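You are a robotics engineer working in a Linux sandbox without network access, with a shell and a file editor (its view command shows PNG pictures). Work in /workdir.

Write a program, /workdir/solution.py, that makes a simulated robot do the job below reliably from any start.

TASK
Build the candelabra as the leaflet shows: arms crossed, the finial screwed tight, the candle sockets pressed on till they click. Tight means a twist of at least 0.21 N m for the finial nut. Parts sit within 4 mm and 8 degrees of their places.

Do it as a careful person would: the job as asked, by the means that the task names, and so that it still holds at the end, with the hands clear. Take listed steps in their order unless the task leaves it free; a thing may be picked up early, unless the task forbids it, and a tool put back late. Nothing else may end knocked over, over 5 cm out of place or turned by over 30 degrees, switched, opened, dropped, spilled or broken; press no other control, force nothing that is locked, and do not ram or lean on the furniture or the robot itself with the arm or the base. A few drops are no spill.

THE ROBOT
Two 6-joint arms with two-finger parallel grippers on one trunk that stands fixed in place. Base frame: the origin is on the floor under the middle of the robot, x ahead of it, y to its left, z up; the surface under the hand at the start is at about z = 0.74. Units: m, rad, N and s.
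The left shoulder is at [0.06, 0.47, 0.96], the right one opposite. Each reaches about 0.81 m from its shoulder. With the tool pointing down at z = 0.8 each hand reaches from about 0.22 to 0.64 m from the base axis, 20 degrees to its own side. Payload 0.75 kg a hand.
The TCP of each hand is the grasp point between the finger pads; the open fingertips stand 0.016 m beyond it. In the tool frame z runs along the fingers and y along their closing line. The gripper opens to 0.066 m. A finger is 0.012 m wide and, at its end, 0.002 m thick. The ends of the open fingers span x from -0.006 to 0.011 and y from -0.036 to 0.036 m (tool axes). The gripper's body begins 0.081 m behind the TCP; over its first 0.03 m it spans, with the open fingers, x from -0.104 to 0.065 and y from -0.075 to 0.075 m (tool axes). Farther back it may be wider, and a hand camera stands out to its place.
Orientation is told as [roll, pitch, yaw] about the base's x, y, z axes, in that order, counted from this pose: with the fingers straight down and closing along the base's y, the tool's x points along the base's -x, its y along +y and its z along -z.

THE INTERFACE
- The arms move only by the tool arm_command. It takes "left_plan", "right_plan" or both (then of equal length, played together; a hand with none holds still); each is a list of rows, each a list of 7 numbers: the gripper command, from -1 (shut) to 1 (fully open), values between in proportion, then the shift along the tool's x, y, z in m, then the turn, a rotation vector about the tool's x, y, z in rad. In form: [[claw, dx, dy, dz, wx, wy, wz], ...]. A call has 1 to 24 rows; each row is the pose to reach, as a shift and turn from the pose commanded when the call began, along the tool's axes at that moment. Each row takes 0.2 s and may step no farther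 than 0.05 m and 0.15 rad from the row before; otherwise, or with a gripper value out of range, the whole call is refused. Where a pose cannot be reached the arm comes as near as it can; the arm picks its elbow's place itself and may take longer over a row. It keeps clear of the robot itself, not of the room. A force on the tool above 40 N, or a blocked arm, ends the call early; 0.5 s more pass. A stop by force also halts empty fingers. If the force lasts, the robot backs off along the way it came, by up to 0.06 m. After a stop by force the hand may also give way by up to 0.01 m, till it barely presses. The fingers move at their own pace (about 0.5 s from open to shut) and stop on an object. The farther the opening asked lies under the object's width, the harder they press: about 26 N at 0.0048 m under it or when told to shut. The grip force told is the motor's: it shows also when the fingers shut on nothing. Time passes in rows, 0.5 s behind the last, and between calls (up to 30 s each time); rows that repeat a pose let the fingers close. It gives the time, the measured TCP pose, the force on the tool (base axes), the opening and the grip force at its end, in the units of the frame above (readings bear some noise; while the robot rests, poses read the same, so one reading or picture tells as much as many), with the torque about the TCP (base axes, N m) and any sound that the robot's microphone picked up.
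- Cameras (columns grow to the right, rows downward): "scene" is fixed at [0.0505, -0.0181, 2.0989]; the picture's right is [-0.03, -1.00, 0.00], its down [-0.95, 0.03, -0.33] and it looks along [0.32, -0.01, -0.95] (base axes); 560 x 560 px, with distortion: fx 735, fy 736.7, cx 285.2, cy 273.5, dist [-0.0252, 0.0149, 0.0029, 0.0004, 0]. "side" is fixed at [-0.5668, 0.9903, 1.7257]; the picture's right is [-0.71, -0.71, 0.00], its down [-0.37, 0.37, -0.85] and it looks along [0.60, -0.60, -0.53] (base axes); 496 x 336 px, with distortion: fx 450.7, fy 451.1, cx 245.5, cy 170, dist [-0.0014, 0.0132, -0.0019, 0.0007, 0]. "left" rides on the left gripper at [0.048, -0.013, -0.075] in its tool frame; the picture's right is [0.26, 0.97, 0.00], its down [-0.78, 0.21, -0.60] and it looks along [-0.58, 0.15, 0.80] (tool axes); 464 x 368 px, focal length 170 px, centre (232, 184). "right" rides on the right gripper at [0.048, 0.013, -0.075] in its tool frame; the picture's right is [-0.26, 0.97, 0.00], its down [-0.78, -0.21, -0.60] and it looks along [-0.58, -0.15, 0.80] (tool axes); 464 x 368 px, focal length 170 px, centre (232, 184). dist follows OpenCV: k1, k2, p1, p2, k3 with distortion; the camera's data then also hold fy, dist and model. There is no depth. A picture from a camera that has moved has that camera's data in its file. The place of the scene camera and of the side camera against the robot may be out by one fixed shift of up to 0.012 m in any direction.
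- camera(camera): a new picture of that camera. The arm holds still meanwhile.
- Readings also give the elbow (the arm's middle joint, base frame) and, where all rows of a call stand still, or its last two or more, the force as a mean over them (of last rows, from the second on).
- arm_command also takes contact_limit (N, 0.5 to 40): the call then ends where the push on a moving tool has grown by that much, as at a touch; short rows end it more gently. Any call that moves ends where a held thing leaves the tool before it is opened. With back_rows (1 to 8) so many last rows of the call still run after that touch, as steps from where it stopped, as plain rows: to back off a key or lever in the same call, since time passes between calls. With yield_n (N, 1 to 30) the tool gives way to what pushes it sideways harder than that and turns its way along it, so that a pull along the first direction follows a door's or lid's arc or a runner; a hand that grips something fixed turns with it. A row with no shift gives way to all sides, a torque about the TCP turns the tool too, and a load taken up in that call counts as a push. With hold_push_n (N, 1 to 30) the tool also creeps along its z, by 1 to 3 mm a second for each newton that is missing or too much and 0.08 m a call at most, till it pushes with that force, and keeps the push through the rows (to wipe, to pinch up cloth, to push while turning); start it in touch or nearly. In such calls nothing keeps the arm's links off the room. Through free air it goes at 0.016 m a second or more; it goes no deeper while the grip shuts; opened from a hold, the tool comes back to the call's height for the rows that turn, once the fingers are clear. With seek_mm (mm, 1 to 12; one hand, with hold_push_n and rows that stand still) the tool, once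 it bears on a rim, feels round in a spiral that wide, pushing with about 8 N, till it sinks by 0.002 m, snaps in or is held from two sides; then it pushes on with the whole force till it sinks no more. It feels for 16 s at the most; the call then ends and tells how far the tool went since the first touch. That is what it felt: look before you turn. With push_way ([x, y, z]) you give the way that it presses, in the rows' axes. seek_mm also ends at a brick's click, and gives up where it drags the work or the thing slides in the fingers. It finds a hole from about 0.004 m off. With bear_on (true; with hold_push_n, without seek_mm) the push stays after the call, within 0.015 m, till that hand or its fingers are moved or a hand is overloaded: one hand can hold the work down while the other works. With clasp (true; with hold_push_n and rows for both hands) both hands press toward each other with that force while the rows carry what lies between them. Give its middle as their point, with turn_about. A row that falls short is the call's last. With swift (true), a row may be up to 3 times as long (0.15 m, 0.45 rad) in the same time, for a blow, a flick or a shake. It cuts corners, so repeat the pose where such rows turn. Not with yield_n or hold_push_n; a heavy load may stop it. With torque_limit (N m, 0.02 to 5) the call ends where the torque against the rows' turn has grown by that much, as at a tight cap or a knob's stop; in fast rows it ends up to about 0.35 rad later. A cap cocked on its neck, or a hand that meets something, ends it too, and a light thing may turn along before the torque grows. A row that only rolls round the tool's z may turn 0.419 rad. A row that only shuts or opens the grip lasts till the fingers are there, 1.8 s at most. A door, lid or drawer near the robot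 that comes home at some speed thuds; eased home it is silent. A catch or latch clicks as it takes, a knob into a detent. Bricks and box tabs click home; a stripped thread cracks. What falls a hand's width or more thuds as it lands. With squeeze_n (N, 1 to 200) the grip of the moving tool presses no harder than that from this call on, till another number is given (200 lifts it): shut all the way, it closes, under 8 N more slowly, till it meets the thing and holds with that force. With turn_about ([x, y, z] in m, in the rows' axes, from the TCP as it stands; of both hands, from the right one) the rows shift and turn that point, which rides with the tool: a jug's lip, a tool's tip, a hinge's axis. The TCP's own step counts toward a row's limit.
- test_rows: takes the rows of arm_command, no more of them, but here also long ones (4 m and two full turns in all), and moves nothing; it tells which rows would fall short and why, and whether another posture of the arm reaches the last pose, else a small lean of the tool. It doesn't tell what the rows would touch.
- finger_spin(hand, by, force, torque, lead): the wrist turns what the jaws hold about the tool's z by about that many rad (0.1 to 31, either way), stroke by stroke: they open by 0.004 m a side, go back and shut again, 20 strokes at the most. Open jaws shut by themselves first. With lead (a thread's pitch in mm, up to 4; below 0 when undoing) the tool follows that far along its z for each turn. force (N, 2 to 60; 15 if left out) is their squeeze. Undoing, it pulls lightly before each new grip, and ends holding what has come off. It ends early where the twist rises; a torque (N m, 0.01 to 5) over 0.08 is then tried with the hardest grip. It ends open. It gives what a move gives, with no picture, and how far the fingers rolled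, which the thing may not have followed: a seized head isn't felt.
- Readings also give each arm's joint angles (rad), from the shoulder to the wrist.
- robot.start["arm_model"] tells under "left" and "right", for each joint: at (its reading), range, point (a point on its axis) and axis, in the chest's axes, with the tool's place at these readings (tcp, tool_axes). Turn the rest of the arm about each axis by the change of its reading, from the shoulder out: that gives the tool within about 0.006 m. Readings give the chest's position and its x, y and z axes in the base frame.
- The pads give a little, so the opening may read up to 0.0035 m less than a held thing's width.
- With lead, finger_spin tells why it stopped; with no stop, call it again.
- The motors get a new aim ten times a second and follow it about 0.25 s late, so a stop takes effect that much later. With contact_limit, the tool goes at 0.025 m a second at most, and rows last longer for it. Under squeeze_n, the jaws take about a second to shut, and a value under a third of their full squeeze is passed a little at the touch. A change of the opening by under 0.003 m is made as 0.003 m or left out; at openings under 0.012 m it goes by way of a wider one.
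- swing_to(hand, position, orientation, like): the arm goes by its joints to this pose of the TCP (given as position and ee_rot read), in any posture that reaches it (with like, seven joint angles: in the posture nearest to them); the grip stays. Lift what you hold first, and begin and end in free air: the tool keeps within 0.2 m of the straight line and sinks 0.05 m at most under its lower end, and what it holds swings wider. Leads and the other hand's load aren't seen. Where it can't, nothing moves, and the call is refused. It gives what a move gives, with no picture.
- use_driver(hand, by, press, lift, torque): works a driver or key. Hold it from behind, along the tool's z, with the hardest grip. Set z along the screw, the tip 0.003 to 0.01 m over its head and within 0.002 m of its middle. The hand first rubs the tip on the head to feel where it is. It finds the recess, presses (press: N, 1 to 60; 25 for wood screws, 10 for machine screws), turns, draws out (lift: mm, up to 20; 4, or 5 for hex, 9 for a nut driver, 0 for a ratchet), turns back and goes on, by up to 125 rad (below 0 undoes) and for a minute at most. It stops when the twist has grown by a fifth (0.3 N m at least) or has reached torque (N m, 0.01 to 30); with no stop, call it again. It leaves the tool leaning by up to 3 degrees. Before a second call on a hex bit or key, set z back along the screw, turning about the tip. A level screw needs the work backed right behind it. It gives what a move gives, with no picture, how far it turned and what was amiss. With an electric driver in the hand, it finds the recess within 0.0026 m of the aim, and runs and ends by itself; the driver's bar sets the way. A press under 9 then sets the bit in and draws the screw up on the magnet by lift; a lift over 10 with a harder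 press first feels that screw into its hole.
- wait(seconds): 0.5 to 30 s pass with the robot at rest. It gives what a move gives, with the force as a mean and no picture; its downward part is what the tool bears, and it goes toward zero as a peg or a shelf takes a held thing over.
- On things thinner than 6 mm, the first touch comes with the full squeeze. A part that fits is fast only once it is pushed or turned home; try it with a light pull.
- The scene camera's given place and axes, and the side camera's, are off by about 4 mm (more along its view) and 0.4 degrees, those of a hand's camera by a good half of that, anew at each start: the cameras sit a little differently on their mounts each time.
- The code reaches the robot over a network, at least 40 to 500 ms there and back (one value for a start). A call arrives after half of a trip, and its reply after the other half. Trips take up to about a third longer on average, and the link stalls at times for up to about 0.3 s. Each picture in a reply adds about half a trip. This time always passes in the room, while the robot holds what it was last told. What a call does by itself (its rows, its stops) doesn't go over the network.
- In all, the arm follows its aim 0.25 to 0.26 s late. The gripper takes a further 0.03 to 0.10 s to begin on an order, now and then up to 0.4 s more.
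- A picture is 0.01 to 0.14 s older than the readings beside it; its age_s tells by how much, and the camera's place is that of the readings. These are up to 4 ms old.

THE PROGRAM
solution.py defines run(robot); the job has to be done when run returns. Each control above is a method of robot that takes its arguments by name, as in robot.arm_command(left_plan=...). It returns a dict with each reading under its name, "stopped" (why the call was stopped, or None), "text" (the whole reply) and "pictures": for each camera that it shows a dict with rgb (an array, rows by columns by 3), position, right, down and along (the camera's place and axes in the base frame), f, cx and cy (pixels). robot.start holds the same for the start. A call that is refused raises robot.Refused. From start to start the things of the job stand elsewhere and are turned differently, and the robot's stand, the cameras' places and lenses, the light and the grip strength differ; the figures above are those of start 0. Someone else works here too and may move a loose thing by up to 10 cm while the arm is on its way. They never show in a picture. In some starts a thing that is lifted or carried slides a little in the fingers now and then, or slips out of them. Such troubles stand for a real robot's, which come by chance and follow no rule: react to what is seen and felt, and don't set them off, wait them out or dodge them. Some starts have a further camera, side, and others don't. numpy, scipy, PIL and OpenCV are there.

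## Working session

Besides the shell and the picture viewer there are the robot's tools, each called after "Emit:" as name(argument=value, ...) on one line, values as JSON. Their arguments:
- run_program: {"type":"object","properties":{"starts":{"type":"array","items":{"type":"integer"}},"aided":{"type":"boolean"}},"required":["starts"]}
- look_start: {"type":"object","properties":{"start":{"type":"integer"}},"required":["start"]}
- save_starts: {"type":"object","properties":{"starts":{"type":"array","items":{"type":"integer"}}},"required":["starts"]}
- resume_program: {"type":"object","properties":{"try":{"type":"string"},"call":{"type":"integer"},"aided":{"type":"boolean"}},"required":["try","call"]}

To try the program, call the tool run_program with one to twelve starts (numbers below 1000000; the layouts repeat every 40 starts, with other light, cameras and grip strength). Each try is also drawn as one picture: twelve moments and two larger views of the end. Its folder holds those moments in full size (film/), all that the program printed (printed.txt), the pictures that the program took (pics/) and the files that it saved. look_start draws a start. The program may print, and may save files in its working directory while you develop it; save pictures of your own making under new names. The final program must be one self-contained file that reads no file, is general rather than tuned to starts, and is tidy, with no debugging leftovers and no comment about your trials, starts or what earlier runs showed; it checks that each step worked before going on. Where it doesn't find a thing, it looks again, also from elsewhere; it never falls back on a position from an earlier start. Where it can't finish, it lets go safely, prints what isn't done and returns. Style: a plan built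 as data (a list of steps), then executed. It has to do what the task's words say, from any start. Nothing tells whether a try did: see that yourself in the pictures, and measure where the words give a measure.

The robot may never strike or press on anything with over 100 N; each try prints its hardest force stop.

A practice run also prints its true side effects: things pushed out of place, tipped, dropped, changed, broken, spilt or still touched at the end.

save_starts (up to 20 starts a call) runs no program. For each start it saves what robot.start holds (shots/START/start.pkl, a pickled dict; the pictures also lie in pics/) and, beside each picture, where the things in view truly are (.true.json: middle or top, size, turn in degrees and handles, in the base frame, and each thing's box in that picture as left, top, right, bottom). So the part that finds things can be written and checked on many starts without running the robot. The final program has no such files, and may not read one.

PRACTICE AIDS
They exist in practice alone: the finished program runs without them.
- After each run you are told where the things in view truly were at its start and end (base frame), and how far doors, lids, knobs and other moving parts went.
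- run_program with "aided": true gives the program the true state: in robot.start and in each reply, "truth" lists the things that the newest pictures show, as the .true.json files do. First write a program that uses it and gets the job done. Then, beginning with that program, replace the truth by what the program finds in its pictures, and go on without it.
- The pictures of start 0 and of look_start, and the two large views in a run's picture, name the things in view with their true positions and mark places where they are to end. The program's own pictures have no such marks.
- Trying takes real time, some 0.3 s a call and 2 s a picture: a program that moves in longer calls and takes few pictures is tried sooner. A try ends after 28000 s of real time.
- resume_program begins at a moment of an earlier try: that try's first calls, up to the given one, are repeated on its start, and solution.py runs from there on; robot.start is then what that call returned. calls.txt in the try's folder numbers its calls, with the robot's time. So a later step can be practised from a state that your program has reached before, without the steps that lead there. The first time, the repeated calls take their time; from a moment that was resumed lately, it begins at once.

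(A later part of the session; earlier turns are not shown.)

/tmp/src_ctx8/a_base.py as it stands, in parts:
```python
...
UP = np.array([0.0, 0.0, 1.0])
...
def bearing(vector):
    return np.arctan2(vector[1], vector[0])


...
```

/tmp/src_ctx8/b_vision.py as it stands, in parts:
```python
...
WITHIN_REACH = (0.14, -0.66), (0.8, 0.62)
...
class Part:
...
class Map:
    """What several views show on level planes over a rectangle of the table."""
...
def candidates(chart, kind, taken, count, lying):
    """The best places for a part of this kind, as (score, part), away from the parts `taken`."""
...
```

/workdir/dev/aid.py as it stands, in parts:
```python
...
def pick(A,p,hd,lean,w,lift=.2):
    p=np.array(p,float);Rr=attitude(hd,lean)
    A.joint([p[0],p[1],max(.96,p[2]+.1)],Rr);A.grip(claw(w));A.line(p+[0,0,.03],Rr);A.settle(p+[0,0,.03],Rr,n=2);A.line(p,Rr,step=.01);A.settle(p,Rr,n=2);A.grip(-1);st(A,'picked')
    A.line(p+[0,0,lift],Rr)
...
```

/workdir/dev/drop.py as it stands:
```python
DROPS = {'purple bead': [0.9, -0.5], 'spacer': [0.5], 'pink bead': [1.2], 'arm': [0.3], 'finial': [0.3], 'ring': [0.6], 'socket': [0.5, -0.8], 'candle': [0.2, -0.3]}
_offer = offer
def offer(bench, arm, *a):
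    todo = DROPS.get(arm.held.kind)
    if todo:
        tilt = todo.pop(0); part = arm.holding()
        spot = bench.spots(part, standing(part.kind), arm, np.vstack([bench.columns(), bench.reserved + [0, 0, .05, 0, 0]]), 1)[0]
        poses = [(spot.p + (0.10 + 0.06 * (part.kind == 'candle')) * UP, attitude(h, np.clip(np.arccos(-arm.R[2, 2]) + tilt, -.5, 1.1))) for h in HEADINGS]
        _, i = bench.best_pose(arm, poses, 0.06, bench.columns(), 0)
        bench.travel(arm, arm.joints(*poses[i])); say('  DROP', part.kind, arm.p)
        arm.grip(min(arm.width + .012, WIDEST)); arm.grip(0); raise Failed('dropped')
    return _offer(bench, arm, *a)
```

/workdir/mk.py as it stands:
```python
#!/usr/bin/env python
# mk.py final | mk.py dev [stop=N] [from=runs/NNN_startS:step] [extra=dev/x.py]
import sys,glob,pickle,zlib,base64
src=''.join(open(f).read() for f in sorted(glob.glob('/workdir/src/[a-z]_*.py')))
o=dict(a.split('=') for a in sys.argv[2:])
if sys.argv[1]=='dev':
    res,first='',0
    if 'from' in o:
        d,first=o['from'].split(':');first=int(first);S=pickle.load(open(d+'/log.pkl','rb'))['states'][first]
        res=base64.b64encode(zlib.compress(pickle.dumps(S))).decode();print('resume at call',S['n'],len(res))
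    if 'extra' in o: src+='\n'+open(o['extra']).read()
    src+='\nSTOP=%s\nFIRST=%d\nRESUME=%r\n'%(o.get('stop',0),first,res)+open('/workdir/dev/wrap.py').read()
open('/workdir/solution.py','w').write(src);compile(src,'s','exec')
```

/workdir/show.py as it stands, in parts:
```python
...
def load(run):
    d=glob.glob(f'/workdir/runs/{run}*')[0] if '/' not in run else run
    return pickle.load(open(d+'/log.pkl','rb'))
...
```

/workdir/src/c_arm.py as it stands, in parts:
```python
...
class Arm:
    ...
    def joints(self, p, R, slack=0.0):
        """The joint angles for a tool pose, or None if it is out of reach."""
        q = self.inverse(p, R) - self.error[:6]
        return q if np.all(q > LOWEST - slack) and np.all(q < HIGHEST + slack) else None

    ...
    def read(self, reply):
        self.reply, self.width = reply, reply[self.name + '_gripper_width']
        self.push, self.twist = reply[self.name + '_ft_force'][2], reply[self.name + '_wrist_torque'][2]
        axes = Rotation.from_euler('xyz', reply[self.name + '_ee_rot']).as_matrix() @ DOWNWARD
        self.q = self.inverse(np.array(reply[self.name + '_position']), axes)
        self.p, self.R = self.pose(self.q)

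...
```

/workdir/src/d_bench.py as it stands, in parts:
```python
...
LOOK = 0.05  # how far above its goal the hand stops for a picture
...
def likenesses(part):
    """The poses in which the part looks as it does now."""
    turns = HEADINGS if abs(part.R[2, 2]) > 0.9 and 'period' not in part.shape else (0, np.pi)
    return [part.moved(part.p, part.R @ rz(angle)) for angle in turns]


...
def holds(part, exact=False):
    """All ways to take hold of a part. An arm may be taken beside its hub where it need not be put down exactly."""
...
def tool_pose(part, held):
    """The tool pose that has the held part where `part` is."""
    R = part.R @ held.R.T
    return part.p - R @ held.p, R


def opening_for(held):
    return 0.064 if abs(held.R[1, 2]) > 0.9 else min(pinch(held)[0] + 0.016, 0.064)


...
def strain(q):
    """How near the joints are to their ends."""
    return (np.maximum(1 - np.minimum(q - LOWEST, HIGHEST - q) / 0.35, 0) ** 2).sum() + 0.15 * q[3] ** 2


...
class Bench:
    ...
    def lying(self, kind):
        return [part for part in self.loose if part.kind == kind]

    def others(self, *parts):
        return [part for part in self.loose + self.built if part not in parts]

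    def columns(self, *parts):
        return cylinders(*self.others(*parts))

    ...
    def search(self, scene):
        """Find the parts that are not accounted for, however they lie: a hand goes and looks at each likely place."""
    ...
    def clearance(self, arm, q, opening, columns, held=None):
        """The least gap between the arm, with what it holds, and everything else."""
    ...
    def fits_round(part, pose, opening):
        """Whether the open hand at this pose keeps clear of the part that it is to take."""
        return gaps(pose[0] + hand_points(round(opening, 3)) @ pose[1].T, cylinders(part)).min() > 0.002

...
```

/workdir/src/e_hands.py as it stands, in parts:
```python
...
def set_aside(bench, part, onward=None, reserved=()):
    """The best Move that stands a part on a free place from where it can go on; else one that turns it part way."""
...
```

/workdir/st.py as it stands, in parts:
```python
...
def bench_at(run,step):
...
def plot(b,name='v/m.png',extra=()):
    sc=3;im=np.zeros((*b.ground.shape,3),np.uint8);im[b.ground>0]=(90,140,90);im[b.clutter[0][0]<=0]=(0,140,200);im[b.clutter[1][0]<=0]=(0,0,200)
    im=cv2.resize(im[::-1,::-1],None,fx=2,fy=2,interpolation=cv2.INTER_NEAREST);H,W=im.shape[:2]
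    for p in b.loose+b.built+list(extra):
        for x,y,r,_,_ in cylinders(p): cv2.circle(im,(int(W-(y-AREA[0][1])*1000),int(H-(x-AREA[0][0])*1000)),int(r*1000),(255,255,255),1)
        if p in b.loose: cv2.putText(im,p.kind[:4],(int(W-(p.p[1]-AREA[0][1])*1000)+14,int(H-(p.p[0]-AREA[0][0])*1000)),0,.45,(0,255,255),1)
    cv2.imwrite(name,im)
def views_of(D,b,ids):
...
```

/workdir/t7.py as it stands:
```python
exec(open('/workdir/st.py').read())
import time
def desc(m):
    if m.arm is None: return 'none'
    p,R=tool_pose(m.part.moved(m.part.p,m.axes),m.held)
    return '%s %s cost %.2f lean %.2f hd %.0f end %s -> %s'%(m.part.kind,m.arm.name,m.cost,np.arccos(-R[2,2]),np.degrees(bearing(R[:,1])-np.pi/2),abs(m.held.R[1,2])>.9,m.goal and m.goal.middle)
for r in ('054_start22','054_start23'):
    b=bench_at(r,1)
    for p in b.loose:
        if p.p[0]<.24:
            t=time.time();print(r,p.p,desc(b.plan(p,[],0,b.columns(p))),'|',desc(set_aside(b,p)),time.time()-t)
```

```bash
cd /workdir && ./mk.py dev extra=dev/drop.py
```

```text
(no output)
```

Emit:
run_program(starts=[1,5,12,17,20,34], aided=true)

```text
start 1: the program ran to its end; ended at 4940 s after 2306 calls; force stops 0; side effects: none; picture: runs/058_start1/film.png
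truly, at the start (base frame, m): candelabra foot middle [0.41, 0.08, 0.824], turned 0.0 degrees; faceted bead middle [0.484, 0.395, 0.754], turned -125.0 degrees; gem spacer middle [0.469, 0.318, 0.746], turned -137.0 degrees; faceted bead middle [0.338, 0.32, 0.754], turned 118.0 degrees; candelabra arm middle [0.45, 0.218, 0.763], turned 12.0 degrees; faceted bead middle [0.603, 0.321, 0.754], turned -28.0 degrees; candelabra arm middle [0.625, 0.172, 0.763], turned -74.0 degrees; drip ring middle [0.375, -0.216, 0.747], turned -56.0 degrees; taper candle middle [0.509, -0.074, 0.8], turned -82.0 degrees; drip ring middle [0.552, 0.014, 0.747], turned -15.0 degrees; taper candle middle [0.516, -0.126, 0.8], turned -82.0 degrees; drip ring middle [0.603, -0.324, 0.747], turned 118.0 degrees; taper candle middle [0.523, -0.177, 0.8], turned -82.0 degrees; drip ring middle [0.424, -0.069, 0.747], turned 70.0 degrees; taper candle middle [0.53, -0.229, 0.8], turned -82.0 degrees; finial nut middle [0.622, 0.461, 0.755], turned 16.0 degrees
truly, at the end (base frame, m): candelabra foot middle [0.325, 0.025, 0.824], turned -41.0 degrees; faceted bead middle [0.324, 0.025, 0.871], turned -56.0 degrees; gem spacer middle [0.325, 0.025, 0.808], turned 116.0 degrees; faceted bead middle [0.324, 0.026, 0.829], turned -151.0 degrees; candelabra arm middle [0.324, 0.025, 0.866], turned -134.0 degrees; faceted bead middle [0.324, 0.026, 0.788], turned -5.0 degrees; candelabra arm middle [0.324, 0.025, 0.908], turned -43.0 degrees; drip ring middle [0.259, -0.044, 0.882], turned -36.0 degrees; taper candle middle [0.255, 0.09, 0.991], turned -93.0 degrees; drip ring middle [0.39, 0.094, 0.882], turned -95.0 degrees; taper candle middle [0.39, 0.094, 0.949], turned -114.0 degrees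; drip ring middle [0.256, 0.091, 0.924], turned -171.0 degrees; taper candle middle [0.471, -0.174, 0.769], turned -109.0 degrees; drip ring middle [0.393, -0.04, 0.924], turned -110.0 degrees; taper candle middle [0.393, -0.04, 0.991], turned -156.0 degrees; finial nut middle [0.325, 0.025, 0.921], turned 147.0 degrees
[485 900s] Could not start the finial on its thread: dropped.
[708 1307s] The finial is tightened to 0.38 N m.
[724 1332s] Could not put on drip ring 1: dropped.
[853 1564s] Could not put on socket 1: dropped.
[883 1628s] Could not put on socket 1: dropped.
[1082 2023s] Could not put on socket 4: the socket is not where it was.
[1166 2165s] Could not put in candle 1: dropped.
[1220 2290s] Could not put in candle 1: dropped.
[1484 2848s] Could not put in candle 4: no candle is to be seen.
[1622 3198s] Could not put in candle 4: no candle is to be seen.
[1760 3547s] Could not put in candle 4: no candle is to be seen.
[1894 3886s] Could not put in candle 4: no candle is to be seen.
[2030 4236s] Could not put in candle 4: no candle is to be seen.
[2168 4583s] Could not put in candle 4: no candle is to be seen.
[2168 4583s] == step 26 put in candle 4 real 1847
end real 1986

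start 5: the program ran to its end; ended at 2100 s after 1267 calls; force stops 0; side effects: none; picture: runs/058_start5/film.png
truly, at the start (base frame, m): candelabra foot middle [0.445, 0.118, 0.824], turned 93.0 degrees; faceted bead middle [0.502, 0.438, 0.754], turned 172.0 degrees; gem spacer middle [0.323, 0.169, 0.746], turned 111.0 degrees; faceted bead middle [0.425, 0.47, 0.754], turned -32.0 degrees; candelabra arm middle [0.437, 0.247, 0.763], turned 0.0 degrees; faceted bead middle [0.414, 0.394, 0.754], turned 161.0 degrees; candelabra arm middle [0.553, 0.31, 0.763], turned 6.0 degrees; drip ring middle [0.317, -0.024, 0.747], turned 39.0 degrees; taper candle middle [0.56, -0.052, 0.8], turned -89.0 degrees; drip ring middle [0.663, -0.244, 0.747], turned 68.0 degrees; taper candle middle [0.562, -0.104, 0.8], turned -89.0 degrees; drip ring middle [0.622, 0.178, 0.747], turned -23.0 degrees; taper candle middle [0.563, -0.156, 0.8], turned -89.0 degrees; drip ring middle [0.637, 0.074, 0.747], turned 17.0 degrees; taper candle middle [0.564, -0.208, 0.8], turned -89.0 degrees; finial nut middle [0.334, 0.361, 0.755], turned -109.0 degrees
truly, at the end (base frame, m): candelabra foot middle [0.32, 0.06, 0.824], turned 72.0 degrees; faceted bead middle [0.32, 0.06, 0.871], turned -67.0 degrees; gem spacer middle [0.321, 0.059, 0.808], turned 83.0 degrees; faceted bead middle [0.32, 0.059, 0.829], turned -168.0 degrees; candelabra arm middle [0.32, 0.06, 0.908], turned -109.0 degrees; faceted bead middle [0.32, 0.059, 0.788], turned -9.0 degrees; candelabra arm middle [0.32, 0.059, 0.866], turned -18.0 degrees; drip ring middle [0.411, 0.03, 0.882], turned 128.0 degrees; taper candle middle [0.411, 0.03, 0.949], turned -70.0 degrees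; drip ring middle [0.23, 0.089, 0.882], turned 88.0 degrees; taper candle middle [0.351, 0.149, 0.991], turned -99.0 degrees; drip ring middle [0.352, 0.149, 0.924], turned -114.0 degrees; taper candle middle [0.387, -0.137, 0.75], turned 69.0 degrees; drip ring middle [0.289, -0.03, 0.924], turned -32.0 degrees; taper candle middle [0.512, -0.242, 0.75], turned 34.0 degrees; finial nut middle [0.32, 0.06, 0.921], turned -76.0 degrees
[549 898s] Could not start the finial on its thread: dropped.
[756 1234s] The finial is tightened to 0.41 N m.
[773 1255s] Could not put on drip ring 1: dropped.
[901 1465s] Could not put on socket 1: dropped.
[929 1514s] Could not put on socket 1: dropped.
[1113 1816s] Could not put in candle 1: dropped.
[1164 1919s]   ! arm_command ['heard: thud']
[1165 1920s] Could not put in candle 1: dropped.
[1254 2074s] Could not put in candle 3: there is no way to move the candle.
[1262 2090s] Could not put in candle 3: there is no way to move the candle.
[1263 2090s] Could not put in candle 3: there is no way to move the candle.
[1264 2090s] Could not put in candle 3: there is no way to move the candle.
[1265 2090s] Could not put in candle 3: there is no way to move the candle.
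[1266 2090s] Could not put in candle 3: there is no way to move the candle.
[1266 2090s] == step 25 put in candle 3 real 939
end real 942

start 12: the program ran to its end; ended at 995 s after 562 calls; force stops 0; side effects: none; picture: runs/058_start12/film.png
truly, at the start (base frame, m): candelabra foot middle [0.447, 0.074, 0.824], turned -20.0 degrees; faceted bead middle [0.244, 0.359, 0.754], turned 167.0 degrees; gem spacer middle [0.281, 0.116, 0.746], turned -158.0 degrees; faceted bead middle [0.561, 0.341, 0.754], turned -176.0 degrees; candelabra arm middle [0.579, 0.089, 0.763], turned -94.0 degrees; faceted bead middle [0.291, 0.416, 0.754], turned 177.0 degrees; candelabra arm middle [0.34, 0.226, 0.763], turned 7.0 degrees; drip ring middle [0.358, -0.421, 0.747], turned 117.0 degrees; taper candle middle [0.528, -0.172, 0.8], turned -95.0 degrees; drip ring middle [0.302, 0.014, 0.747], turned -93.0 degrees; taper candle middle [0.523, -0.224, 0.8], turned -95.0 degrees; drip ring middle [0.595, -0.418, 0.747], turned -102.0 degrees; taper candle middle [0.519, -0.275, 0.8], turned -95.0 degrees; drip ring middle [0.381, -0.247, 0.747], turned 172.0 degrees; taper candle middle [0.514, -0.327, 0.8], turned -95.0 degrees; finial nut middle [0.345, 0.333, 0.755], turned -43.0 degrees
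truly, at the end (base frame, m): candelabra foot middle [0.315, 0.018, 0.824], turned -35.0 degrees; faceted bead middle [0.315, 0.018, 0.788], turned 13.0 degrees; gem spacer middle [0.315, 0.019, 0.808], turned -54.0 degrees; faceted bead middle [0.314, 0.019, 0.829], turned 108.0 degrees; candelabra arm middle [0.615, 0.088, 0.755], turned -92.0 degrees; faceted bead middle [0.315, 0.019, 0.871], turned 132.0 degrees; candelabra arm middle [0.315, 0.018, 0.866], turned -35.0 degrees; drip ring middle [0.358, -0.421, 0.747], turned 117.0 degrees; taper candle middle [0.528, -0.172, 0.8], turned -95.0 degrees; drip ring middle [0.505, 0.352, 0.747], turned -129.0 degrees; taper candle middle [0.523, -0.224, 0.8], turned -95.0 degrees; drip ring middle [0.595, -0.418, 0.747], turned -102.0 degrees; taper candle middle [0.519, -0.275, 0.8], turned -95.0 degrees; drip ring middle [0.381, -0.247, 0.747], turned 172.0 degrees; taper candle middle [0.514, -0.327, 0.8], turned -95.0 degrees; finial nut middle [0.345, 0.333, 0.755], turned -43.0 degrees
[133 224s] Could not thread the first purple bead: dropped.
[161 279s] Could not thread the first purple bead: dropped.
[217 385s] Could not thread the spacer: dropped.
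[270 474s] Could not thread the pink bead: dropped.
[356 606s] Could not thread the first arm: dropped.
[447 761s]   ! arm_command ['stopped in row 5 (left hand): the held thing left the tool; the commanded pose is now the measured one']
[447 761s] Could not thread the second arm across the first: stopped in row 5 (left hand): the held thing left the tool; the commanded pose is now the
[458 788s] Could not thread the second arm across the first: there is no way to move the arm.
[551 973s] Could not thread the second arm across the first: there is no way to move the arm.
[559 988s] Could not thread the second arm across the first: there is no way to move the arm.
[560 988s] Could not thread the second arm across the first: there is no way to move the arm.
[561 988s] Could not thread the second arm across the first: there is no way to move the arm.
[561 988s] == step 8 thread the second arm across the first real 443
end real 446

start 17: the program ran to its end; ended at 1868 s after 1189 calls; force stops 0; side effects: none; picture: runs/058_start17/film.png
truly, at the start (base frame, m): candelabra foot middle [0.461, 0.034, 0.824], turned 101.0 degrees; faceted bead middle [0.459, 0.373, 0.754], turned 117.0 degrees; gem spacer middle [0.321, 0.096, 0.746], turned 78.0 degrees; faceted bead middle [0.476, 0.16, 0.754], turned 17.0 degrees; candelabra arm middle [0.318, 0.157, 0.763], turned 0.0 degrees; faceted bead middle [0.252, 0.349, 0.754], turned -122.0 degrees; candelabra arm middle [0.339, 0.219, 0.763], turned 0.0 degrees; drip ring middle [0.391, -0.334, 0.747], turned 22.0 degrees; taper candle middle [0.522, -0.172, 0.8], turned -102.0 degrees; drip ring middle [0.461, -0.094, 0.747], turned -84.0 degrees; taper candle middle [0.511, -0.223,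 0.8], turned -102.0 degrees; drip ring middle [0.216, -0.101, 0.747], turned 165.0 degrees; taper candle middle [0.5, -0.274, 0.8], turned -102.0 degrees; drip ring middle [0.309, -0.202, 0.747], turned 31.0 degrees; taper candle middle [0.49, -0.324, 0.8], turned -102.0 degrees; finial nut middle [0.334, 0.351, 0.755], turned 152.0 degrees
truly, at the end (base frame, m): candelabra foot middle [0.326, 0.026, 0.824], turned 133.0 degrees; faceted bead middle [0.488, 0.477, 0.754], turned 179.0 degrees; gem spacer middle [0.326, 0.025, 0.808], turned -89.0 degrees; faceted bead middle [0.325, 0.027, 0.829], turned -123.0 degrees; candelabra arm middle [0.477, 0.276, 0.763], turned 167.0 degrees; faceted bead middle [0.326, 0.026, 0.788], turned -23.0 degrees; candelabra arm middle [0.326, 0.026, 0.866], turned -45.0 degrees; drip ring middle [0.391, -0.334, 0.747], turned 22.0 degrees; taper candle middle [0.522, -0.172, 0.8], turned -102.0 degrees; drip ring middle [0.423, -0.199, 0.747], turned -54.0 degrees; taper candle middle [0.511, -0.223, 0.8], turned -102.0 degrees; drip ring middle [0.245, -0.135, 0.747], turned -175.0 degrees; taper candle middle [0.5, -0.274, 0.8], turned -102.0 degrees; drip ring middle [0.309, -0.202, 0.747], turned 31.0 degrees; taper candle middle [0.49, -0.324, 0.8], turned -102.0 degrees; finial nut middle [0.334, 0.351, 0.755], turned 152.0 degrees
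[253 458s] Could not thread the first purple bead: dropped.
[358 635s] Could not thread the spacer: dropped.
[427 742s]   ! arm_command ['stopped in row 4 (left hand): the held thing left the tool; the commanded pose is now the measured one']
[427 742s] Could not thread the spacer: stopped in row 4 (left hand): the held thing left the tool; the commanded pose is now the measured one.
[490 839s] Could not thread the spacer: the spacer is not where it was.
[593 1027s] Could not thread the spacer: the spacer is not where it was.
[681 1158s] Could not thread the pink bead: dropped.
[815 1354s] Could not thread the first arm: dropped.
[894 1478s] Could not thread the second purple bead: no purple bead is to be seen.
[944 1544s] Could not thread the second purple bead: no purple bead is to be seen.
[993 1609s] Could not thread the second purple bead: no purple bead is to be seen.
[1042 1674s] Could not thread the second purple bead: no purple bead is to be seen.
[1091 1738s] Could not thread the second purple bead: no purple bead is to be seen.
[1140 1803s] Could not thread the second purple bead: no purple bead is to be seen.
[1140 1803s] == step 7 thread the second purple bead real 722
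end real 746

start 20: the program ran to its end; ended at 584 s after 319 calls; force stops 0; side effects: none; picture: runs/058_start20/film.png
truly, at the start (base frame, m): candelabra foot middle [0.429, 0.133, 0.824], turned -85.0 degrees; faceted bead middle [0.312, 0.472, 0.754], turned -60.0 degrees; gem spacer middle [0.387, 0.479, 0.746], turned -8.0 degrees; faceted bead middle [0.285, 0.092, 0.754], turned -114.0 degrees; candelabra arm middle [0.442, 0.246, 0.763], turned 176.0 degrees; faceted bead middle [0.497, 0.37, 0.754], turned 32.0 degrees; candelabra arm middle [0.376, 0.302, 0.763], turned 0.0 degrees; drip ring middle [0.263, -0.117, 0.747], turned -152.0 degrees; taper candle middle [0.562, -0.05, 0.8], turned -120.0 degrees; drip ring middle [0.35, -0.243, 0.747], turned 102.0 degrees; taper candle middle [0.536, -0.096, 0.8], turned -120.0 degrees; drip ring middle [0.368, -0.034, 0.747], turned 116.0 degrees; taper candle middle [0.51, -0.141, 0.8], turned -120.0 degrees; drip ring middle [0.557, 0.047, 0.747], turned 172.0 degrees; taper candle middle [0.484, -0.186, 0.8], turned -120.0 degrees; finial nut middle [0.41, 0.403, 0.755], turned -120.0 degrees
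truly, at the end (base frame, m): candelabra foot middle [0.354, 0.033, 0.824], turned -83.0 degrees; faceted bead middle [0.354, 0.033, 0.788], turned 117.0 degrees; gem spacer middle [0.354, 0.032, 0.808], turned 161.0 degrees; faceted bead middle [0.379, 0.371, 0.758], turned 171.0 degrees; candelabra arm middle [0.442, 0.246, 0.763], turned 176.0 degrees; faceted bead middle [0.437, 0.38, 0.754], turned 28.0 degrees; candelabra arm middle [0.544, 0.455, 0.763], turned 160.0 degrees; drip ring middle [0.263, -0.117, 0.747], turned -152.0 degrees; taper candle middle [0.562, -0.05, 0.8], turned -120.0 degrees; drip ring middle [0.35, -0.243, 0.747], turned 102.0 degrees; taper candle middle [0.536, -0.096, 0.8], turned -120.0 degrees; drip ring middle [0.428, -0.294, 0.747], turned -174.0 degrees; taper candle middle [0.51, -0.141, 0.8], turned -120.0 degrees; drip ring middle [0.557, 0.047, 0.747], turned 172.0 degrees; taper candle middle [0.484, -0.186, 0.8], turned -120.0 degrees; finial nut middle [0.404, 0.406, 0.754], turned 150.0 degrees
[127 218s] Could not thread the first purple bead: dropped.
[157 271s] Could not thread the first purple bead: dropped.
[202 350s] Could not thread the spacer: dropped.
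[248 446s] Could not thread the spacer: the spacer is not where it was.
[294 533s] Could not thread the pink bead: dropped.
[308 559s] Could not thread the pink bead: there is no way to move the pink bead.
[315 572s] Could not thread the pink bead: there is no way to move the pink bead.
[316 572s] Could not thread the pink bead: there is no way to move the pink bead.
[317 572s] Could not thread the pink bead: there is no way to move the pink bead.
[318 572s] Could not thread the pink bead: there is no way to move the pink bead.
[318 572s] == step 5 thread the pink bead real 278
end real 282

start 34: the program ran to its end; ended at 1545 s after 953 calls; force stops 0; side effects: none; picture: runs/058_start34/film.png
truly, at the start (base frame, m): candelabra foot middle [0.409, -0.005, 0.824], turned -102.0 degrees; faceted bead middle [0.465, 0.326, 0.754], turned -60.0 degrees; gem spacer middle [0.243, 0.187, 0.746], turned 27.0 degrees; faceted bead middle [0.413, 0.137, 0.754], turned 143.0 degrees; candelabra arm middle [0.593, 0.112, 0.763], turned -100.0 degrees; faceted bead middle [0.567, 0.341, 0.754], turned -130.0 degrees; candelabra arm middle [0.413, 0.221, 0.763], turned -1.0 degrees; drip ring middle [0.329, 0.141, 0.747], turned -78.0 degrees; taper candle middle [0.488, -0.135, 0.8], turned -83.0 degrees; drip ring middle [0.324, -0.409, 0.747], turned -60.0 degrees; taper candle middle [0.494, -0.187, 0.8], turned -83.0 degrees; drip ring middle [0.489, 0.14, 0.747], turned -22.0 degrees; taper candle middle [0.501, -0.238, 0.8], turned -83.0 degrees; drip ring middle [0.62, -0.125, 0.747], turned -121.0 degrees; taper candle middle [0.507, -0.29, 0.8], turned -83.0 degrees; finial nut middle [0.387, 0.393, 0.755], turned -3.0 degrees
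truly, at the end (base frame, m): candelabra foot middle [0.328, 0.025, 0.824], turned -125.0 degrees; faceted bead middle [0.328, 0.025, 0.871], turned 0.0 degrees; gem spacer middle [0.328, 0.025, 0.808], turned 4.0 degrees; faceted bead middle [0.329, 0.025, 0.829], turned -51.0 degrees; candelabra arm middle [0.328, 0.025, 0.866], turned 53.0 degrees; faceted bead middle [0.328, 0.025, 0.788], turned -23.0 degrees; candelabra arm middle [0.328, 0.025, 0.908], turned -34.0 degrees; drip ring middle [0.25, 0.078, 0.924], turned 82.0 degrees; taper candle middle [0.488, -0.135, 0.8], turned -83.0 degrees; drip ring middle [0.407, -0.027, 0.924], turned -129.0 degrees; taper candle middle [0.494, -0.187, 0.8], turned -83.0 degrees; drip ring middle [0.385, 0.102, 0.882], turned -61.0 degrees; taper candle middle [0.501, -0.238, 0.8], turned -83.0 degrees; drip ring middle [0.272, -0.051, 0.882], turned -90.0 degrees; taper candle middle [0.507, -0.29, 0.8], turned -83.0 degrees; finial nut middle [0.328, 0.025, 0.921], turned -167.0 degrees
[177 307s] Could not thread the spacer: dropped.
[226 388s] Could not thread the pink bead: dropped.
[309 520s] Could not thread the first arm: dropped.
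[438 716s] Could not start the finial on its thread: dropped.
[636 1026s] The finial is tightened to 0.41 N m.
[654 1047s] Could not put on drip ring 1: dropped.
[778 1238s] Could not put on socket 1: dropped.
[805 1290s] Could not put on socket 1: dropped.
[933 1496s] Could not put on socket 4: there is no way to move the socket.
[941 1511s] Could not put on socket 4: there is no way to move the socket.
[942 1511s] Could not put on socket 4: there is no way to move the socket.
[943 1511s] Could not put on socket 4: there is no way to move the socket.
[944 1511s] Could not put on socket 4: there is no way to move the socket.
[945 1511s] Could not put on socket 4: there is no way to move the socket.
[945 1511s] == step 21 put on socket 4 real 723
end real 737
```

```bash
cd /workdir && for s in 5 12 20 34; do echo == $s; grep "scan" runs/058_start$s/printed_full.txt | tail -1 | cut -c1-600; grep "identify" runs/058_start$s/printed_full.txt | tail -3| cut -c1-150; done; echo; grep -A12 "no purple bead" runs/058_start17/printed_full.txt | head -14 | cut -c1-420; grep -n "DROP\|pick purple" runs/058_start17/printed_full.txt | cut -c1-150
```

```text
== 5
[1267 2090s]   scan [('foot', 313, 60, 0.65), ('rack', 556, -128, 0.93), ('cand', 476, -194, 0.0, 'lying'), ('cand', 432, -155, 0.0, 'lying')]
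[1188 1972s]    fit 515 identify candle 3 views sup 0.45 [ 0.1478 -0.2358  0.7499] tilt 90 yaw -155
[1195 1989s]    fit 516 identify candle 3 views sup 0.40 [ 0.1525 -0.2108  0.7499] tilt 90 yaw 30
[1202 2005s]    fit 517 identify candle 3 views sup 0.82 [ 0.39   -0.1386  0.7499] tilt 90 yaw 159
== 12
[562 988s]   scan [('foot', 314, 18, 0.43), ('rack', 519, -250, 0.69), ('fini', 359, 319, 0.73, 'lying'), ('ring', 357, -420, 0.67), ('ring', 379, -246, 0.62), ('sock', 560, -58, 0.76), ('sock', 440, -156, 0.76), ('ring', 594, -417, 0.59), ('sock', 271, -440, 0.66), ('cand', 512, -328, 0.0), ('cand', 516, -276, 0.0), ('cand', 521, -224, 0.0), ('cand', 525, -172, 0.0), ('sock', 375, -155, 0.0), ('ring', 504, 352, 0.0), ('arm', 591, 89, 0.0, 'lying')]
[491 864s]    fit 221 identify arm 1 views sup 0.42 [0.6334 0.1952 0.7544] tilt 90 yaw -53
[501 887s]    fit 222 identify arm 3 views sup 0.20 [ 0.3742 -0.1972  0.7544] tilt 90 yaw -165
[551 973s]    fit 223 identify arm 1 views sup 0.64 [0.5979 0.0883 0.7544] tilt 90 yaw -2
== 20
[319 572s]   scan [('foot', 357, 37, 0.57), ('rack', 529, -113, 0.7), ('arm', 442, 250, 0.92), ('fini', 398, 387, 0.74, 'lying'), ('ring', 267, -114, 0.84), ('sock', 473, -360, 0.79), ('ring', 356, -239, 0.72), ('sock', 523, -281, 0.78), ('ring', 560, 54, 0.65), ('sock', 594, -317, 0.76), ('cand', 491, -181, 0.0), ('cand', 516, -135, 0.0), ('cand', 541, -90, 0.0), ('cand', 567, -44, 0.0), ('sock', 344, -156, 0.0), ('ring', 435, -289, 0.0), ('purp', 436, 385, 0.0), ('arm', 543, 461, 0.0), ('pink', 377, 362, 0.0, 'lying')]
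[248 446s]    fit 102 identify spacer 1 views sup 0.23 [0.441  0.3059 0.7557] tilt 90 yaw -108
[263 476s]    fit 122 identify spacer 3 views sup 0.99 [0.3636 0.4584 0.7465] tilt 0 yaw 0
[308 559s]    fit 152 identify pink bead 3 views sup 0.94 [0.3786 0.3759 0.7579] tilt 90 yaw 82
== 34
[953 1545s]   scan [('foot', 328, 26, 0.53), ('rack', 495, -214, 0.82), ('cand', 504, -291, 0.0), ('cand', 498, -240, 0.0), ('cand', 492, -188, 0.0), ('cand', 486, -136, 0.0), ('sock', 322, -201, 0.0, 'lying')]
[793 1271s]    fit 344 identify socket 3 views sup 0.96 [ 0.3089 -0.1616  0.757 ] tilt 0 yaw 0
[820 1317s]    fit 356 identify socket 3 views sup 0.90 [ 0.339  -0.199   0.7539] tilt 90 yaw 5
[953 1545s]    fit 450 identify socket 3 views sup 0.83 [ 0.339  -0.1991  0.7539] tilt 90 yaw 5

[894 1478s] Could not thread the second purple bead: no purple bead is to be seen.
[902 1490s]    fit 244 find_foot foot sup 0.80 d [-0.2 -0.4  0. ] [0. 0. 0.]
[944 1544s]   scan [('foot', 321, 23, 0.74), ('rack', 502, -251, 0.49), ('fini', 311, 361, 0.72, 'lying'), ('ring', 386, -337, 0.69), ('sock', 414, -432, 0.83), ('ring', 305, -205, 0.69), ('sock', 376, -131, 0.79), ('sock', 310, -315, 0.77), ('sock', 263, -420, 0.77), ('cand', 487, -327, 0.0), ('cand', 497, -276, 0.0), ('cand', 508, -225, 0.0), ('cand', 518, -174, 0.0), ('ring', 418, -201, 0.0), ('ring', 240, -139, 0
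[944 1544s] == step 7 thread the second purple bead real 627
[944 1544s] Could not thread the second purple bead: no purple bead is to be seen.
[951 1554s]    fit 260 find_foot foot sup 0.81 d [-0.2 -0.4  0. ] [0. 0. 0.]
[993 1609s]   scan [('foot', 321, 23, 0.74), ('rack', 502, -251, 0.49), ('fini', 311, 361, 0.72, 'lying'), ('ring', 386, -337, 0.69), ('sock', 414, -432, 0.83), ('ring', 305, -205, 0.69), ('sock', 376, -131, 0.79), ('sock', 310, -315, 0.77), ('sock', 263, -420, 0.77), ('cand', 487, -327, 0.0), ('cand', 497, -276, 0.0), ('cand', 508, -225, 0.0), ('cand', 518, -174, 0.0), ('ring', 418, -201, 0.0), ('ring', 240, -139, 0
[993 1609s] == step 7 thread the second purple bead real 650
[993 1609s] Could not thread the second purple bead: no purple bead is to be seen.
[1000 1619s]    fit 276 find_foot foot sup 0.81 d [-0.2 -0.4  0. ] [0. 0. 0.]
[1042 1674s]   scan [('foot', 321, 23, 0.74), ('rack', 502, -251, 0.49), ('fini', 311, 361, 0.72, 'lying'), ('ring', 386, -337, 0.69), ('sock', 414, -432, 0.83), ('ring', 305, -205, 0.69), ('sock', 376, -131, 0.79), ('sock', 310, -315, 0.77), ('sock', 263, -420, 0.77), ('cand', 487, -327, 0.0), ('cand', 497, -276, 0.0), ('cand', 508, -225, 0.0), ('cand', 518, -174, 0.0), ('ring', 418, -201, 0.0), ('ring', 240, -139, 
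[1042 1674s] == step 7 thread the second purple bead real 673
[1042 1674s] Could not thread the second purple bead: no purple bead is to be seen.
[1049 1684s]    fit 292 find_foot foot sup 0.81 d [-0.2 -0.4  0. ] [0. 0. 0.]
29:[122 196s]   pick purple bead [0.4546 0.3703] left cost 0.02 lean 0.00 -> [0.3224 0.023  0.839 ]
33:[134 223s]   DROP purple bead [0.4668 0.3711 0.8394]
44:[238 432s]   pick purple bead [0.2478 0.3464] left cost 0.18 lean 0.30 -> [0.3224 0.023  0.839 ]
48:[251 456s]   DROP purple bead [0.4074 0.3849 0.841 ]
56:[328 588s]   pick purple bead [0.2947 0.4535] left cost 0.61 lean 0.00 -> [0.3224 0.023  0.839 ]
68:[356 633s]   DROP spacer [0.3779 0.279  0.841 ]
120:[679 1156s]   DROP pink bead [0.4658 0.2075 0.8376]
150:[813 1352s]   DROP arm [0.4812 0.2783 0.8406]
```

```bash
cd /workdir && sed -n 29,58p runs/058_start17/printed_full.txt | cut -c1-200; grep "scan" runs/058_start17/printed_full.txt | tail -1 | cut -c380-800; cat > t15.py <<'E'
exec(open('/workdir/st.py').read())
D=load('058_start17');b=bench_at('058_start17',7)
ids=[i for i,v in enumerate(D['views']) if v['h']=='scene'];sc=views_of(D,b,ids[-1:])
hv=views_of(D,b,range(ids[-1]+1,len(D['views'])));print(len(hv))
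for vs in (sc,hv):
    ch=Map(vs,*WITHIN_REACH)
    print([(round(s,2),p.p[:2]) for s,p in candidates(ch,'purple bead',b.others(),3,False)])
im=cv2.resize(D['views'][ids[-1]]['rgb'][60:360,0:300],None,fx=3,fy=3)
cv2.imwrite('v/m.png',im[...,::-1])
E
python t15.py
```

```text
[122 196s]   pick purple bead [0.4546 0.3703] left cost 0.02 lean 0.00 -> [0.3224 0.023  0.839 ]
[128 214s]    fit 21 confirm purple bead sup 0.92 d [-0.2 -0.5  0. ] [0. 0. 0.]
[133 220s]    fit 22 gauge purple bead sup 0.98 d [0.7 0.2 0.6] [-0.1  0.2 -0. ]
[133 220s]   held [ 0.8  0.1 21.1] w 0.0367 gf 25.1
[134 223s]   DROP purple bead [0.4668 0.3711 0.8394]
[136 225s] Could not thread the first purple bead: dropped.
[144 237s]    fit 23 find_foot foot sup 0.81 d [-0.6  0.2  0. ] [0. 0. 0.]
[152 258s]    fit 43 identify purple bead 3 views sup 0.44 [0.2386 0.3289 0.7576] tilt 55 yaw 62
[161 281s]    fit 44 identify purple bead 3 views sup 0.38 [0.2692 0.3746 0.7579] tilt 90 yaw -143
[169 303s]    fit 45 identify purple bead 3 views sup 0.44 [0.2579 0.3286 0.7576] tilt 55 yaw 17
[221 385s]    fit 46 identify purple bead 3 views sup 0.46 [0.2567 0.3248 0.7579] tilt 90 yaw -139
[229 409s]    fit 47 identify purple bead 3 views sup 0.31 [0.2274 0.3359 0.7576] tilt 55 yaw -14
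[238 432s]    fit 48 identify purple bead 3 views sup 0.44 [0.2706 0.3712 0.7576] tilt 55 yaw -130
[238 432s]   scan [('foot', 322, 23, 0.74), ('rack', 502, -251, 0.49), ('arm', 315, 154, 0.94), ('arm', 335, 217, 0.93), ('purp', 248, 346, 0.85), ('pink', 472, 157, 0.86), ('fini', 311, 361, 0.72, 'l
[238 432s] == step 3 thread the first purple bead real 213
[238 432s]   pick purple bead [0.2478 0.3464] left cost 0.18 lean 0.30 -> [0.3224 0.023  0.839 ]
[241 442s]    fit 49 confirm purple bead sup 0.94 d [ 0.6 -0.4  0. ] [0. 0. 0.]
[250 451s]    fit 50 gauge purple bead sup 0.98 d [-1.  -0.8  0.2] [-0.4  0.7 -0. ]
[250 451s]   held [ 3.6  0.3 20.6] w 0.0363 gf 24.9
[251 456s]   DROP purple bead [0.4074 0.3849 0.841 ]
[253 458s] Could not thread the first purple bead: dropped.
[260 467s]    fit 51 find_foot foot sup 0.82 d [-0.5  0.3  0. ] [0. 0. 0.]
[267 484s]    fit 70 identify purple bead 3 views sup 0.94 [0.2947 0.4535 0.754 ] tilt 0 yaw 0
[320 568s]    fit 71 identify purple bead 3 views sup 0.40 [0.2769 0.4341 0.7579] tilt 90 yaw 108
[328 588s]    fit 72 identify purple bead 3 views sup 0.47 [0.3072 0.4367 0.7579] tilt 90 yaw 40
[328 588s]   scan [('foot', 322, 23, 0.74), ('rack', 502, -251, 0.49), ('arm', 315, 154, 0.94), ('arm', 335, 217, 0.93), ('pink', 472, 157, 0.86), ('fini', 311, 361, 0.72, 'lying'), ('ring', 386, -337
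[328 588s] == step 3 thread the first purple bead real 272
[328 588s]   pick purple bead [0.2947 0.4535] left cost 0.61 lean 0.00 -> [0.3224 0.023  0.839 ]
[330 594s]    fit 73 confirm purple bead sup 0.82 d [ 0.5 -0.   0. ] [0. 0. 0.]
[336 600s]    fit 74 gauge purple bead sup 0.92 d [ 0.1 -0.  -0.1] [-0.  -0.2 -0. ]
g', 418, -201, 0.0), ('ring', 240, -139, 0.0), ('arm', 474, 273, 0.0)]
20
[(0.09, array([0.48, 0.45])), (0.01, array([0.506, 0.458])), (0.01, array([0.454, 0.458]))]
[(0.09, array([0.482, 0.45 ])), (0.02, array([0.456, 0.458])), (0.02, array([0.61 , 0.148]))]
```

View /workdir/v/m.png

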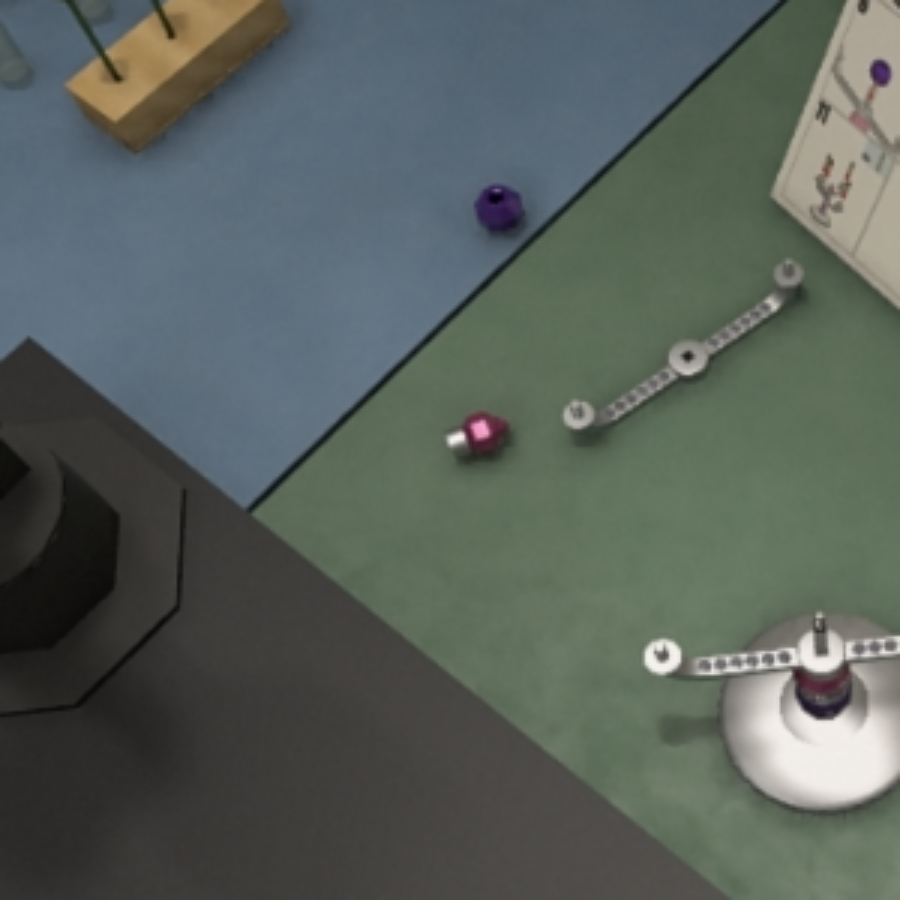

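```bash
cd /workdir && cat > t16.py <<'E'
exec(open('/workdir/st.py').read())
exec(open('/workdir/t7.py').read().split('import time')[1].split('for r in')[0])
import time
def last(run,kind):
    D=load(run);b=bench_at(run,max(D['states']))
    F=[f for f in D['fits'] if f['by']=='identify' and f['support']>.6 and f['after'][0][0]==kind]
    return D,b,[Part(*f['after'][0]) for f in F]
def why(b,p):
    print(p.kind,p.middle,'axis',np.degrees(bearing(p.R[:,2])).round())
    cols=b.columns(p)
    for arm in b.arms:
        for c,h in holds(p):
            for like in likenesses(p):
                P,R=tool_pose(like,h);q=arm.joints(P,R);qa=arm.joints(P+LOOK*UP,R)
                if q is not None and qa is not None:
                    print('  ',arm.name,'end' if abs(h.R[1,2])>.9 else 'side','lean %.2f hd %.0f strain %.1f gap %.3f fits'%(np.arccos(-R[2,2]),np.degrees(bearing(R[:,1])-np.pi/2),strain(q),b.clearance(arm,q,opening_for(h),cols)),b.fits_round(p,(P,R),opening_for(h)))
    print(desc(set_aside(b,p)))
if __name__=='__main__':
    D,b,P=last('058_start34','socket');print([(p.kind,p.middle) for p in b.loose]);why(b,b.lying('socket')[0])
    D,b,P=last('058_start5','candle');print([(p.kind,p.middle) for p in b.loose])
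    for p in b.lying('candle'): why(b,p)
    plot(b)
E
python t16.py
```

```text
[('rack', array([ 0.495 , -0.2137,  0.7525])), ('candle', array([ 0.504 , -0.2912,  0.7905])), ('candle', array([ 0.498 , -0.2396,  0.7905])), ('candle', array([ 0.4921, -0.1879,  0.7905])), ('candle', array([ 0.4861, -0.1363,  0.7905])), ('socket', array([ 0.339 , -0.199 ,  0.7539]))]
socket [ 0.339  -0.199   0.7539] axis 5.0
   right end lean 0.00 hd -85 strain 0.0 gap 0.030 fits True
   right end lean 0.30 hd -85 strain 0.0 gap 0.030 fits True
   right end lean 0.60 hd -85 strain 0.0 gap -0.001 fits True
   right end lean 0.00 hd -265 strain 0.0 gap 0.019 fits True
   right end lean 0.30 hd -265 strain 0.2 gap 0.030 fits True
   right end lean 0.60 hd -265 strain 0.3 gap 0.030 fits True
   right side lean 0.84 hd 5 strain 0.2 gap -0.019 fits True
   right side lean 0.84 hd -175 strain 0.4 gap -0.003 fits True
   right side lean 0.97 hd 5 strain 0.5 gap -0.028 fits True
   right side lean 0.97 hd -175 strain 0.7 gap -0.013 fits True
   right side lean 0.67 hd 5 strain 0.0 gap -0.007 fits True
   right side lean 0.67 hd -175 strain 0.2 gap 0.008 fits True
   right side lean 0.32 hd 5 strain 0.0 gap -0.003 fits True
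   right side lean 0.32 hd -175 strain 0.0 gap 0.030 fits True
   right side lean 0.00 hd 5 strain 0.0 gap 0.021 fits True
   right side lean 0.00 hd -175 strain 0.0 gap 0.030 fits True
   right side lean 0.33 hd 5 strain 0.5 gap 0.030 fits True
   right side lean 0.33 hd -175 strain 0.5 gap 0.010 fits True
   right side lean 0.63 hd 5 strain 0.6 gap 0.030 fits True
   right side lean 0.63 hd -175 strain 0.6 gap -0.017 fits True
   right side lean 0.83 hd 5 strain 0.7 gap 0.014 fits True
   right side lean 0.83 hd -175 strain 0.6 gap -0.007 fits True
none
[('rack', array([ 0.556 , -0.1279,  0.7525])), ('candle', array([ 0.5006, -0.2306,  0.7499])), ('candle', array([ 0.39  , -0.1386,  0.7499]))]
candle [ 0.5006 -0.2306  0.7499] axis -56.0
   right side lean 0.84 hd -56 strain 0.5 gap -0.012 fits True
   right side lean 0.84 hd -236 strain 0.5 gap 0.001 fits True
   right side lean 0.97 hd -56 strain 0.8 gap -0.032 fits True
   right side lean 0.97 hd -236 strain 0.8 gap 0.000 fits True
   right side lean 0.67 hd -56 strain 0.2 gap 0.002 fits True
   right side lean 0.67 hd -236 strain 0.2 gap 0.001 fits True
   right side lean 0.32 hd -56 strain 0.0 gap 0.001 fits True
   right side lean 0.32 hd -236 strain 0.0 gap 0.002 fits True
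   right side lean 0.00 hd -56 strain 0.0 gap 0.002 fits True
   right side lean 0.00 hd -236 strain 0.0 gap 0.002 fits True
   right side lean 0.33 hd -56 strain 0.0 gap 0.001 fits True
   right side lean 0.33 hd -236 strain 0.0 gap 0.000 fits True
   right side lean 0.63 hd -56 strain 0.1 gap 0.001 fits True
   right side lean 0.63 hd -236 strain 0.1 gap 0.001 fits True
   right side lean 0.83 hd -56 strain 0.2 gap 0.000 fits True
   right side lean 0.83 hd -236 strain 0.2 gap -0.011 fits True
none
candle [ 0.39   -0.1386  0.7499] axis 159.0
   left side lean 0.84 hd -201 strain 1.1 gap -0.012 fits True
   left side lean 0.84 hd -21 strain 1.1 gap -0.005 fits True
   left side lean 0.97 hd -201 strain 1.2 gap -0.032 fits True
   left side lean 0.97 hd -21 strain 1.2 gap -0.010 fits True
   right side lean 0.84 hd -201 strain 0.2 gap -0.012 fits True
   right side lean 0.84 hd -21 strain 0.2 gap -0.005 fits True
   right side lean 0.97 hd -201 strain 0.2 gap -0.032 fits True
   right side lean 0.97 hd -21 strain 0.2 gap -0.010 fits True
   right side lean 0.67 hd -201 strain 0.1 gap -0.002 fits True
   right side lean 0.67 hd -21 strain 0.1 gap -0.002 fits True
   right side lean 1.17 hd -201 strain 0.3 gap -0.061 fits True
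   right side lean 1.17 hd -21 strain 0.3 gap -0.028 fits True
   right side lean 0.32 hd -201 strain 0.0 gap 0.003 fits True
   right side lean 0.32 hd -21 strain 0.0 gap 0.003 fits True
   right side lean 0.00 hd -201 strain 0.0 gap 0.012 fits True
   right side lean 0.00 hd -21 strain 0.0 gap 0.030 fits True
   right side lean 0.33 hd -201 strain 0.0 gap 0.026 fits True
   right side lean 0.33 hd -21 strain 0.0 gap 0.030 fits True
   right side lean 0.63 hd -201 strain 0.1 gap 0.027 fits True
   right side lean 0.63 hd -21 strain 0.1 gap 0.005 fits True
   right side lean 0.83 hd -201 strain 0.3 gap 0.010 fits True
   right side lean 0.83 hd -21 strain 0.3 gap -0.013 fits True
candle right cost 3.32 lean 0.00 hd -21 end False -> [ 0.42   -0.155   0.7499]
```

```bash
cd /workdir && cat > t17.py <<'E'
import glob,re,pickle,numpy as np
n=0
for d in sorted(glob.glob('runs/04[4-9]*')+glob.glob('runs/05[0-7]*')):
    L=open(d+'/printed_full.txt').read().split('\n');pick='';n+=1;D=None;k=0
    for l in L:
        if ' pick ' in l: pick=l;k+=1
        if '!' in l and 'left the tool' in l:
            D=D or pickle.load(open(d+'/log.pkl','rb'));c=int(re.match(r'\[(\d+)',l)[1])
            by=[x for x in D['calls'] if x['n']==c][0]
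            print(d[5:],'pick#',k,pick.split('pick ')[1][:14],'call',c,'since pick',c-int(re.match(r'\[(\d+)',pick)[1]),'thud' in l,re.search(r'row \d+',l)[0],by['by'],l.split()[1])
print(n)
E
python t17.py
```

```text
044_start1 pick# 7 arm [0.6246 0. call 224 since pick 11 False row 3 follow 407s]
044_start2 pick# 11 finial [0.393  call 294 since pick 11 True row 7 follow 489s]
045_start3 pick# 12 arm [0.4903 0. call 436 since pick 14 False row 5 follow 672s]
046_start2 pick# 9 finial [0.4097 call 245 since pick 12 True row 10 follow 387s]
046_start8 pick# 10 finial [0.5144 call 286 since pick 7 False row 5 follow 424s]
054_start10 pick# 10 arm [0.336 0.1 call 276 since pick 11 False row 4 follow 434s]Traceback (most recent call last):
  File "/workdir/t17.py", line 4, in <module>
    L=open(d+'/printed_full.txt').read().split('\n');pick='';n+=1;D=None;k=0
      ~~~~^^^^^^^^^^^^^^^^^^^^^^^
FileNotFoundError: [Errno 2] No such file or directory: 'runs/055_start23/printed_full.txt'
```

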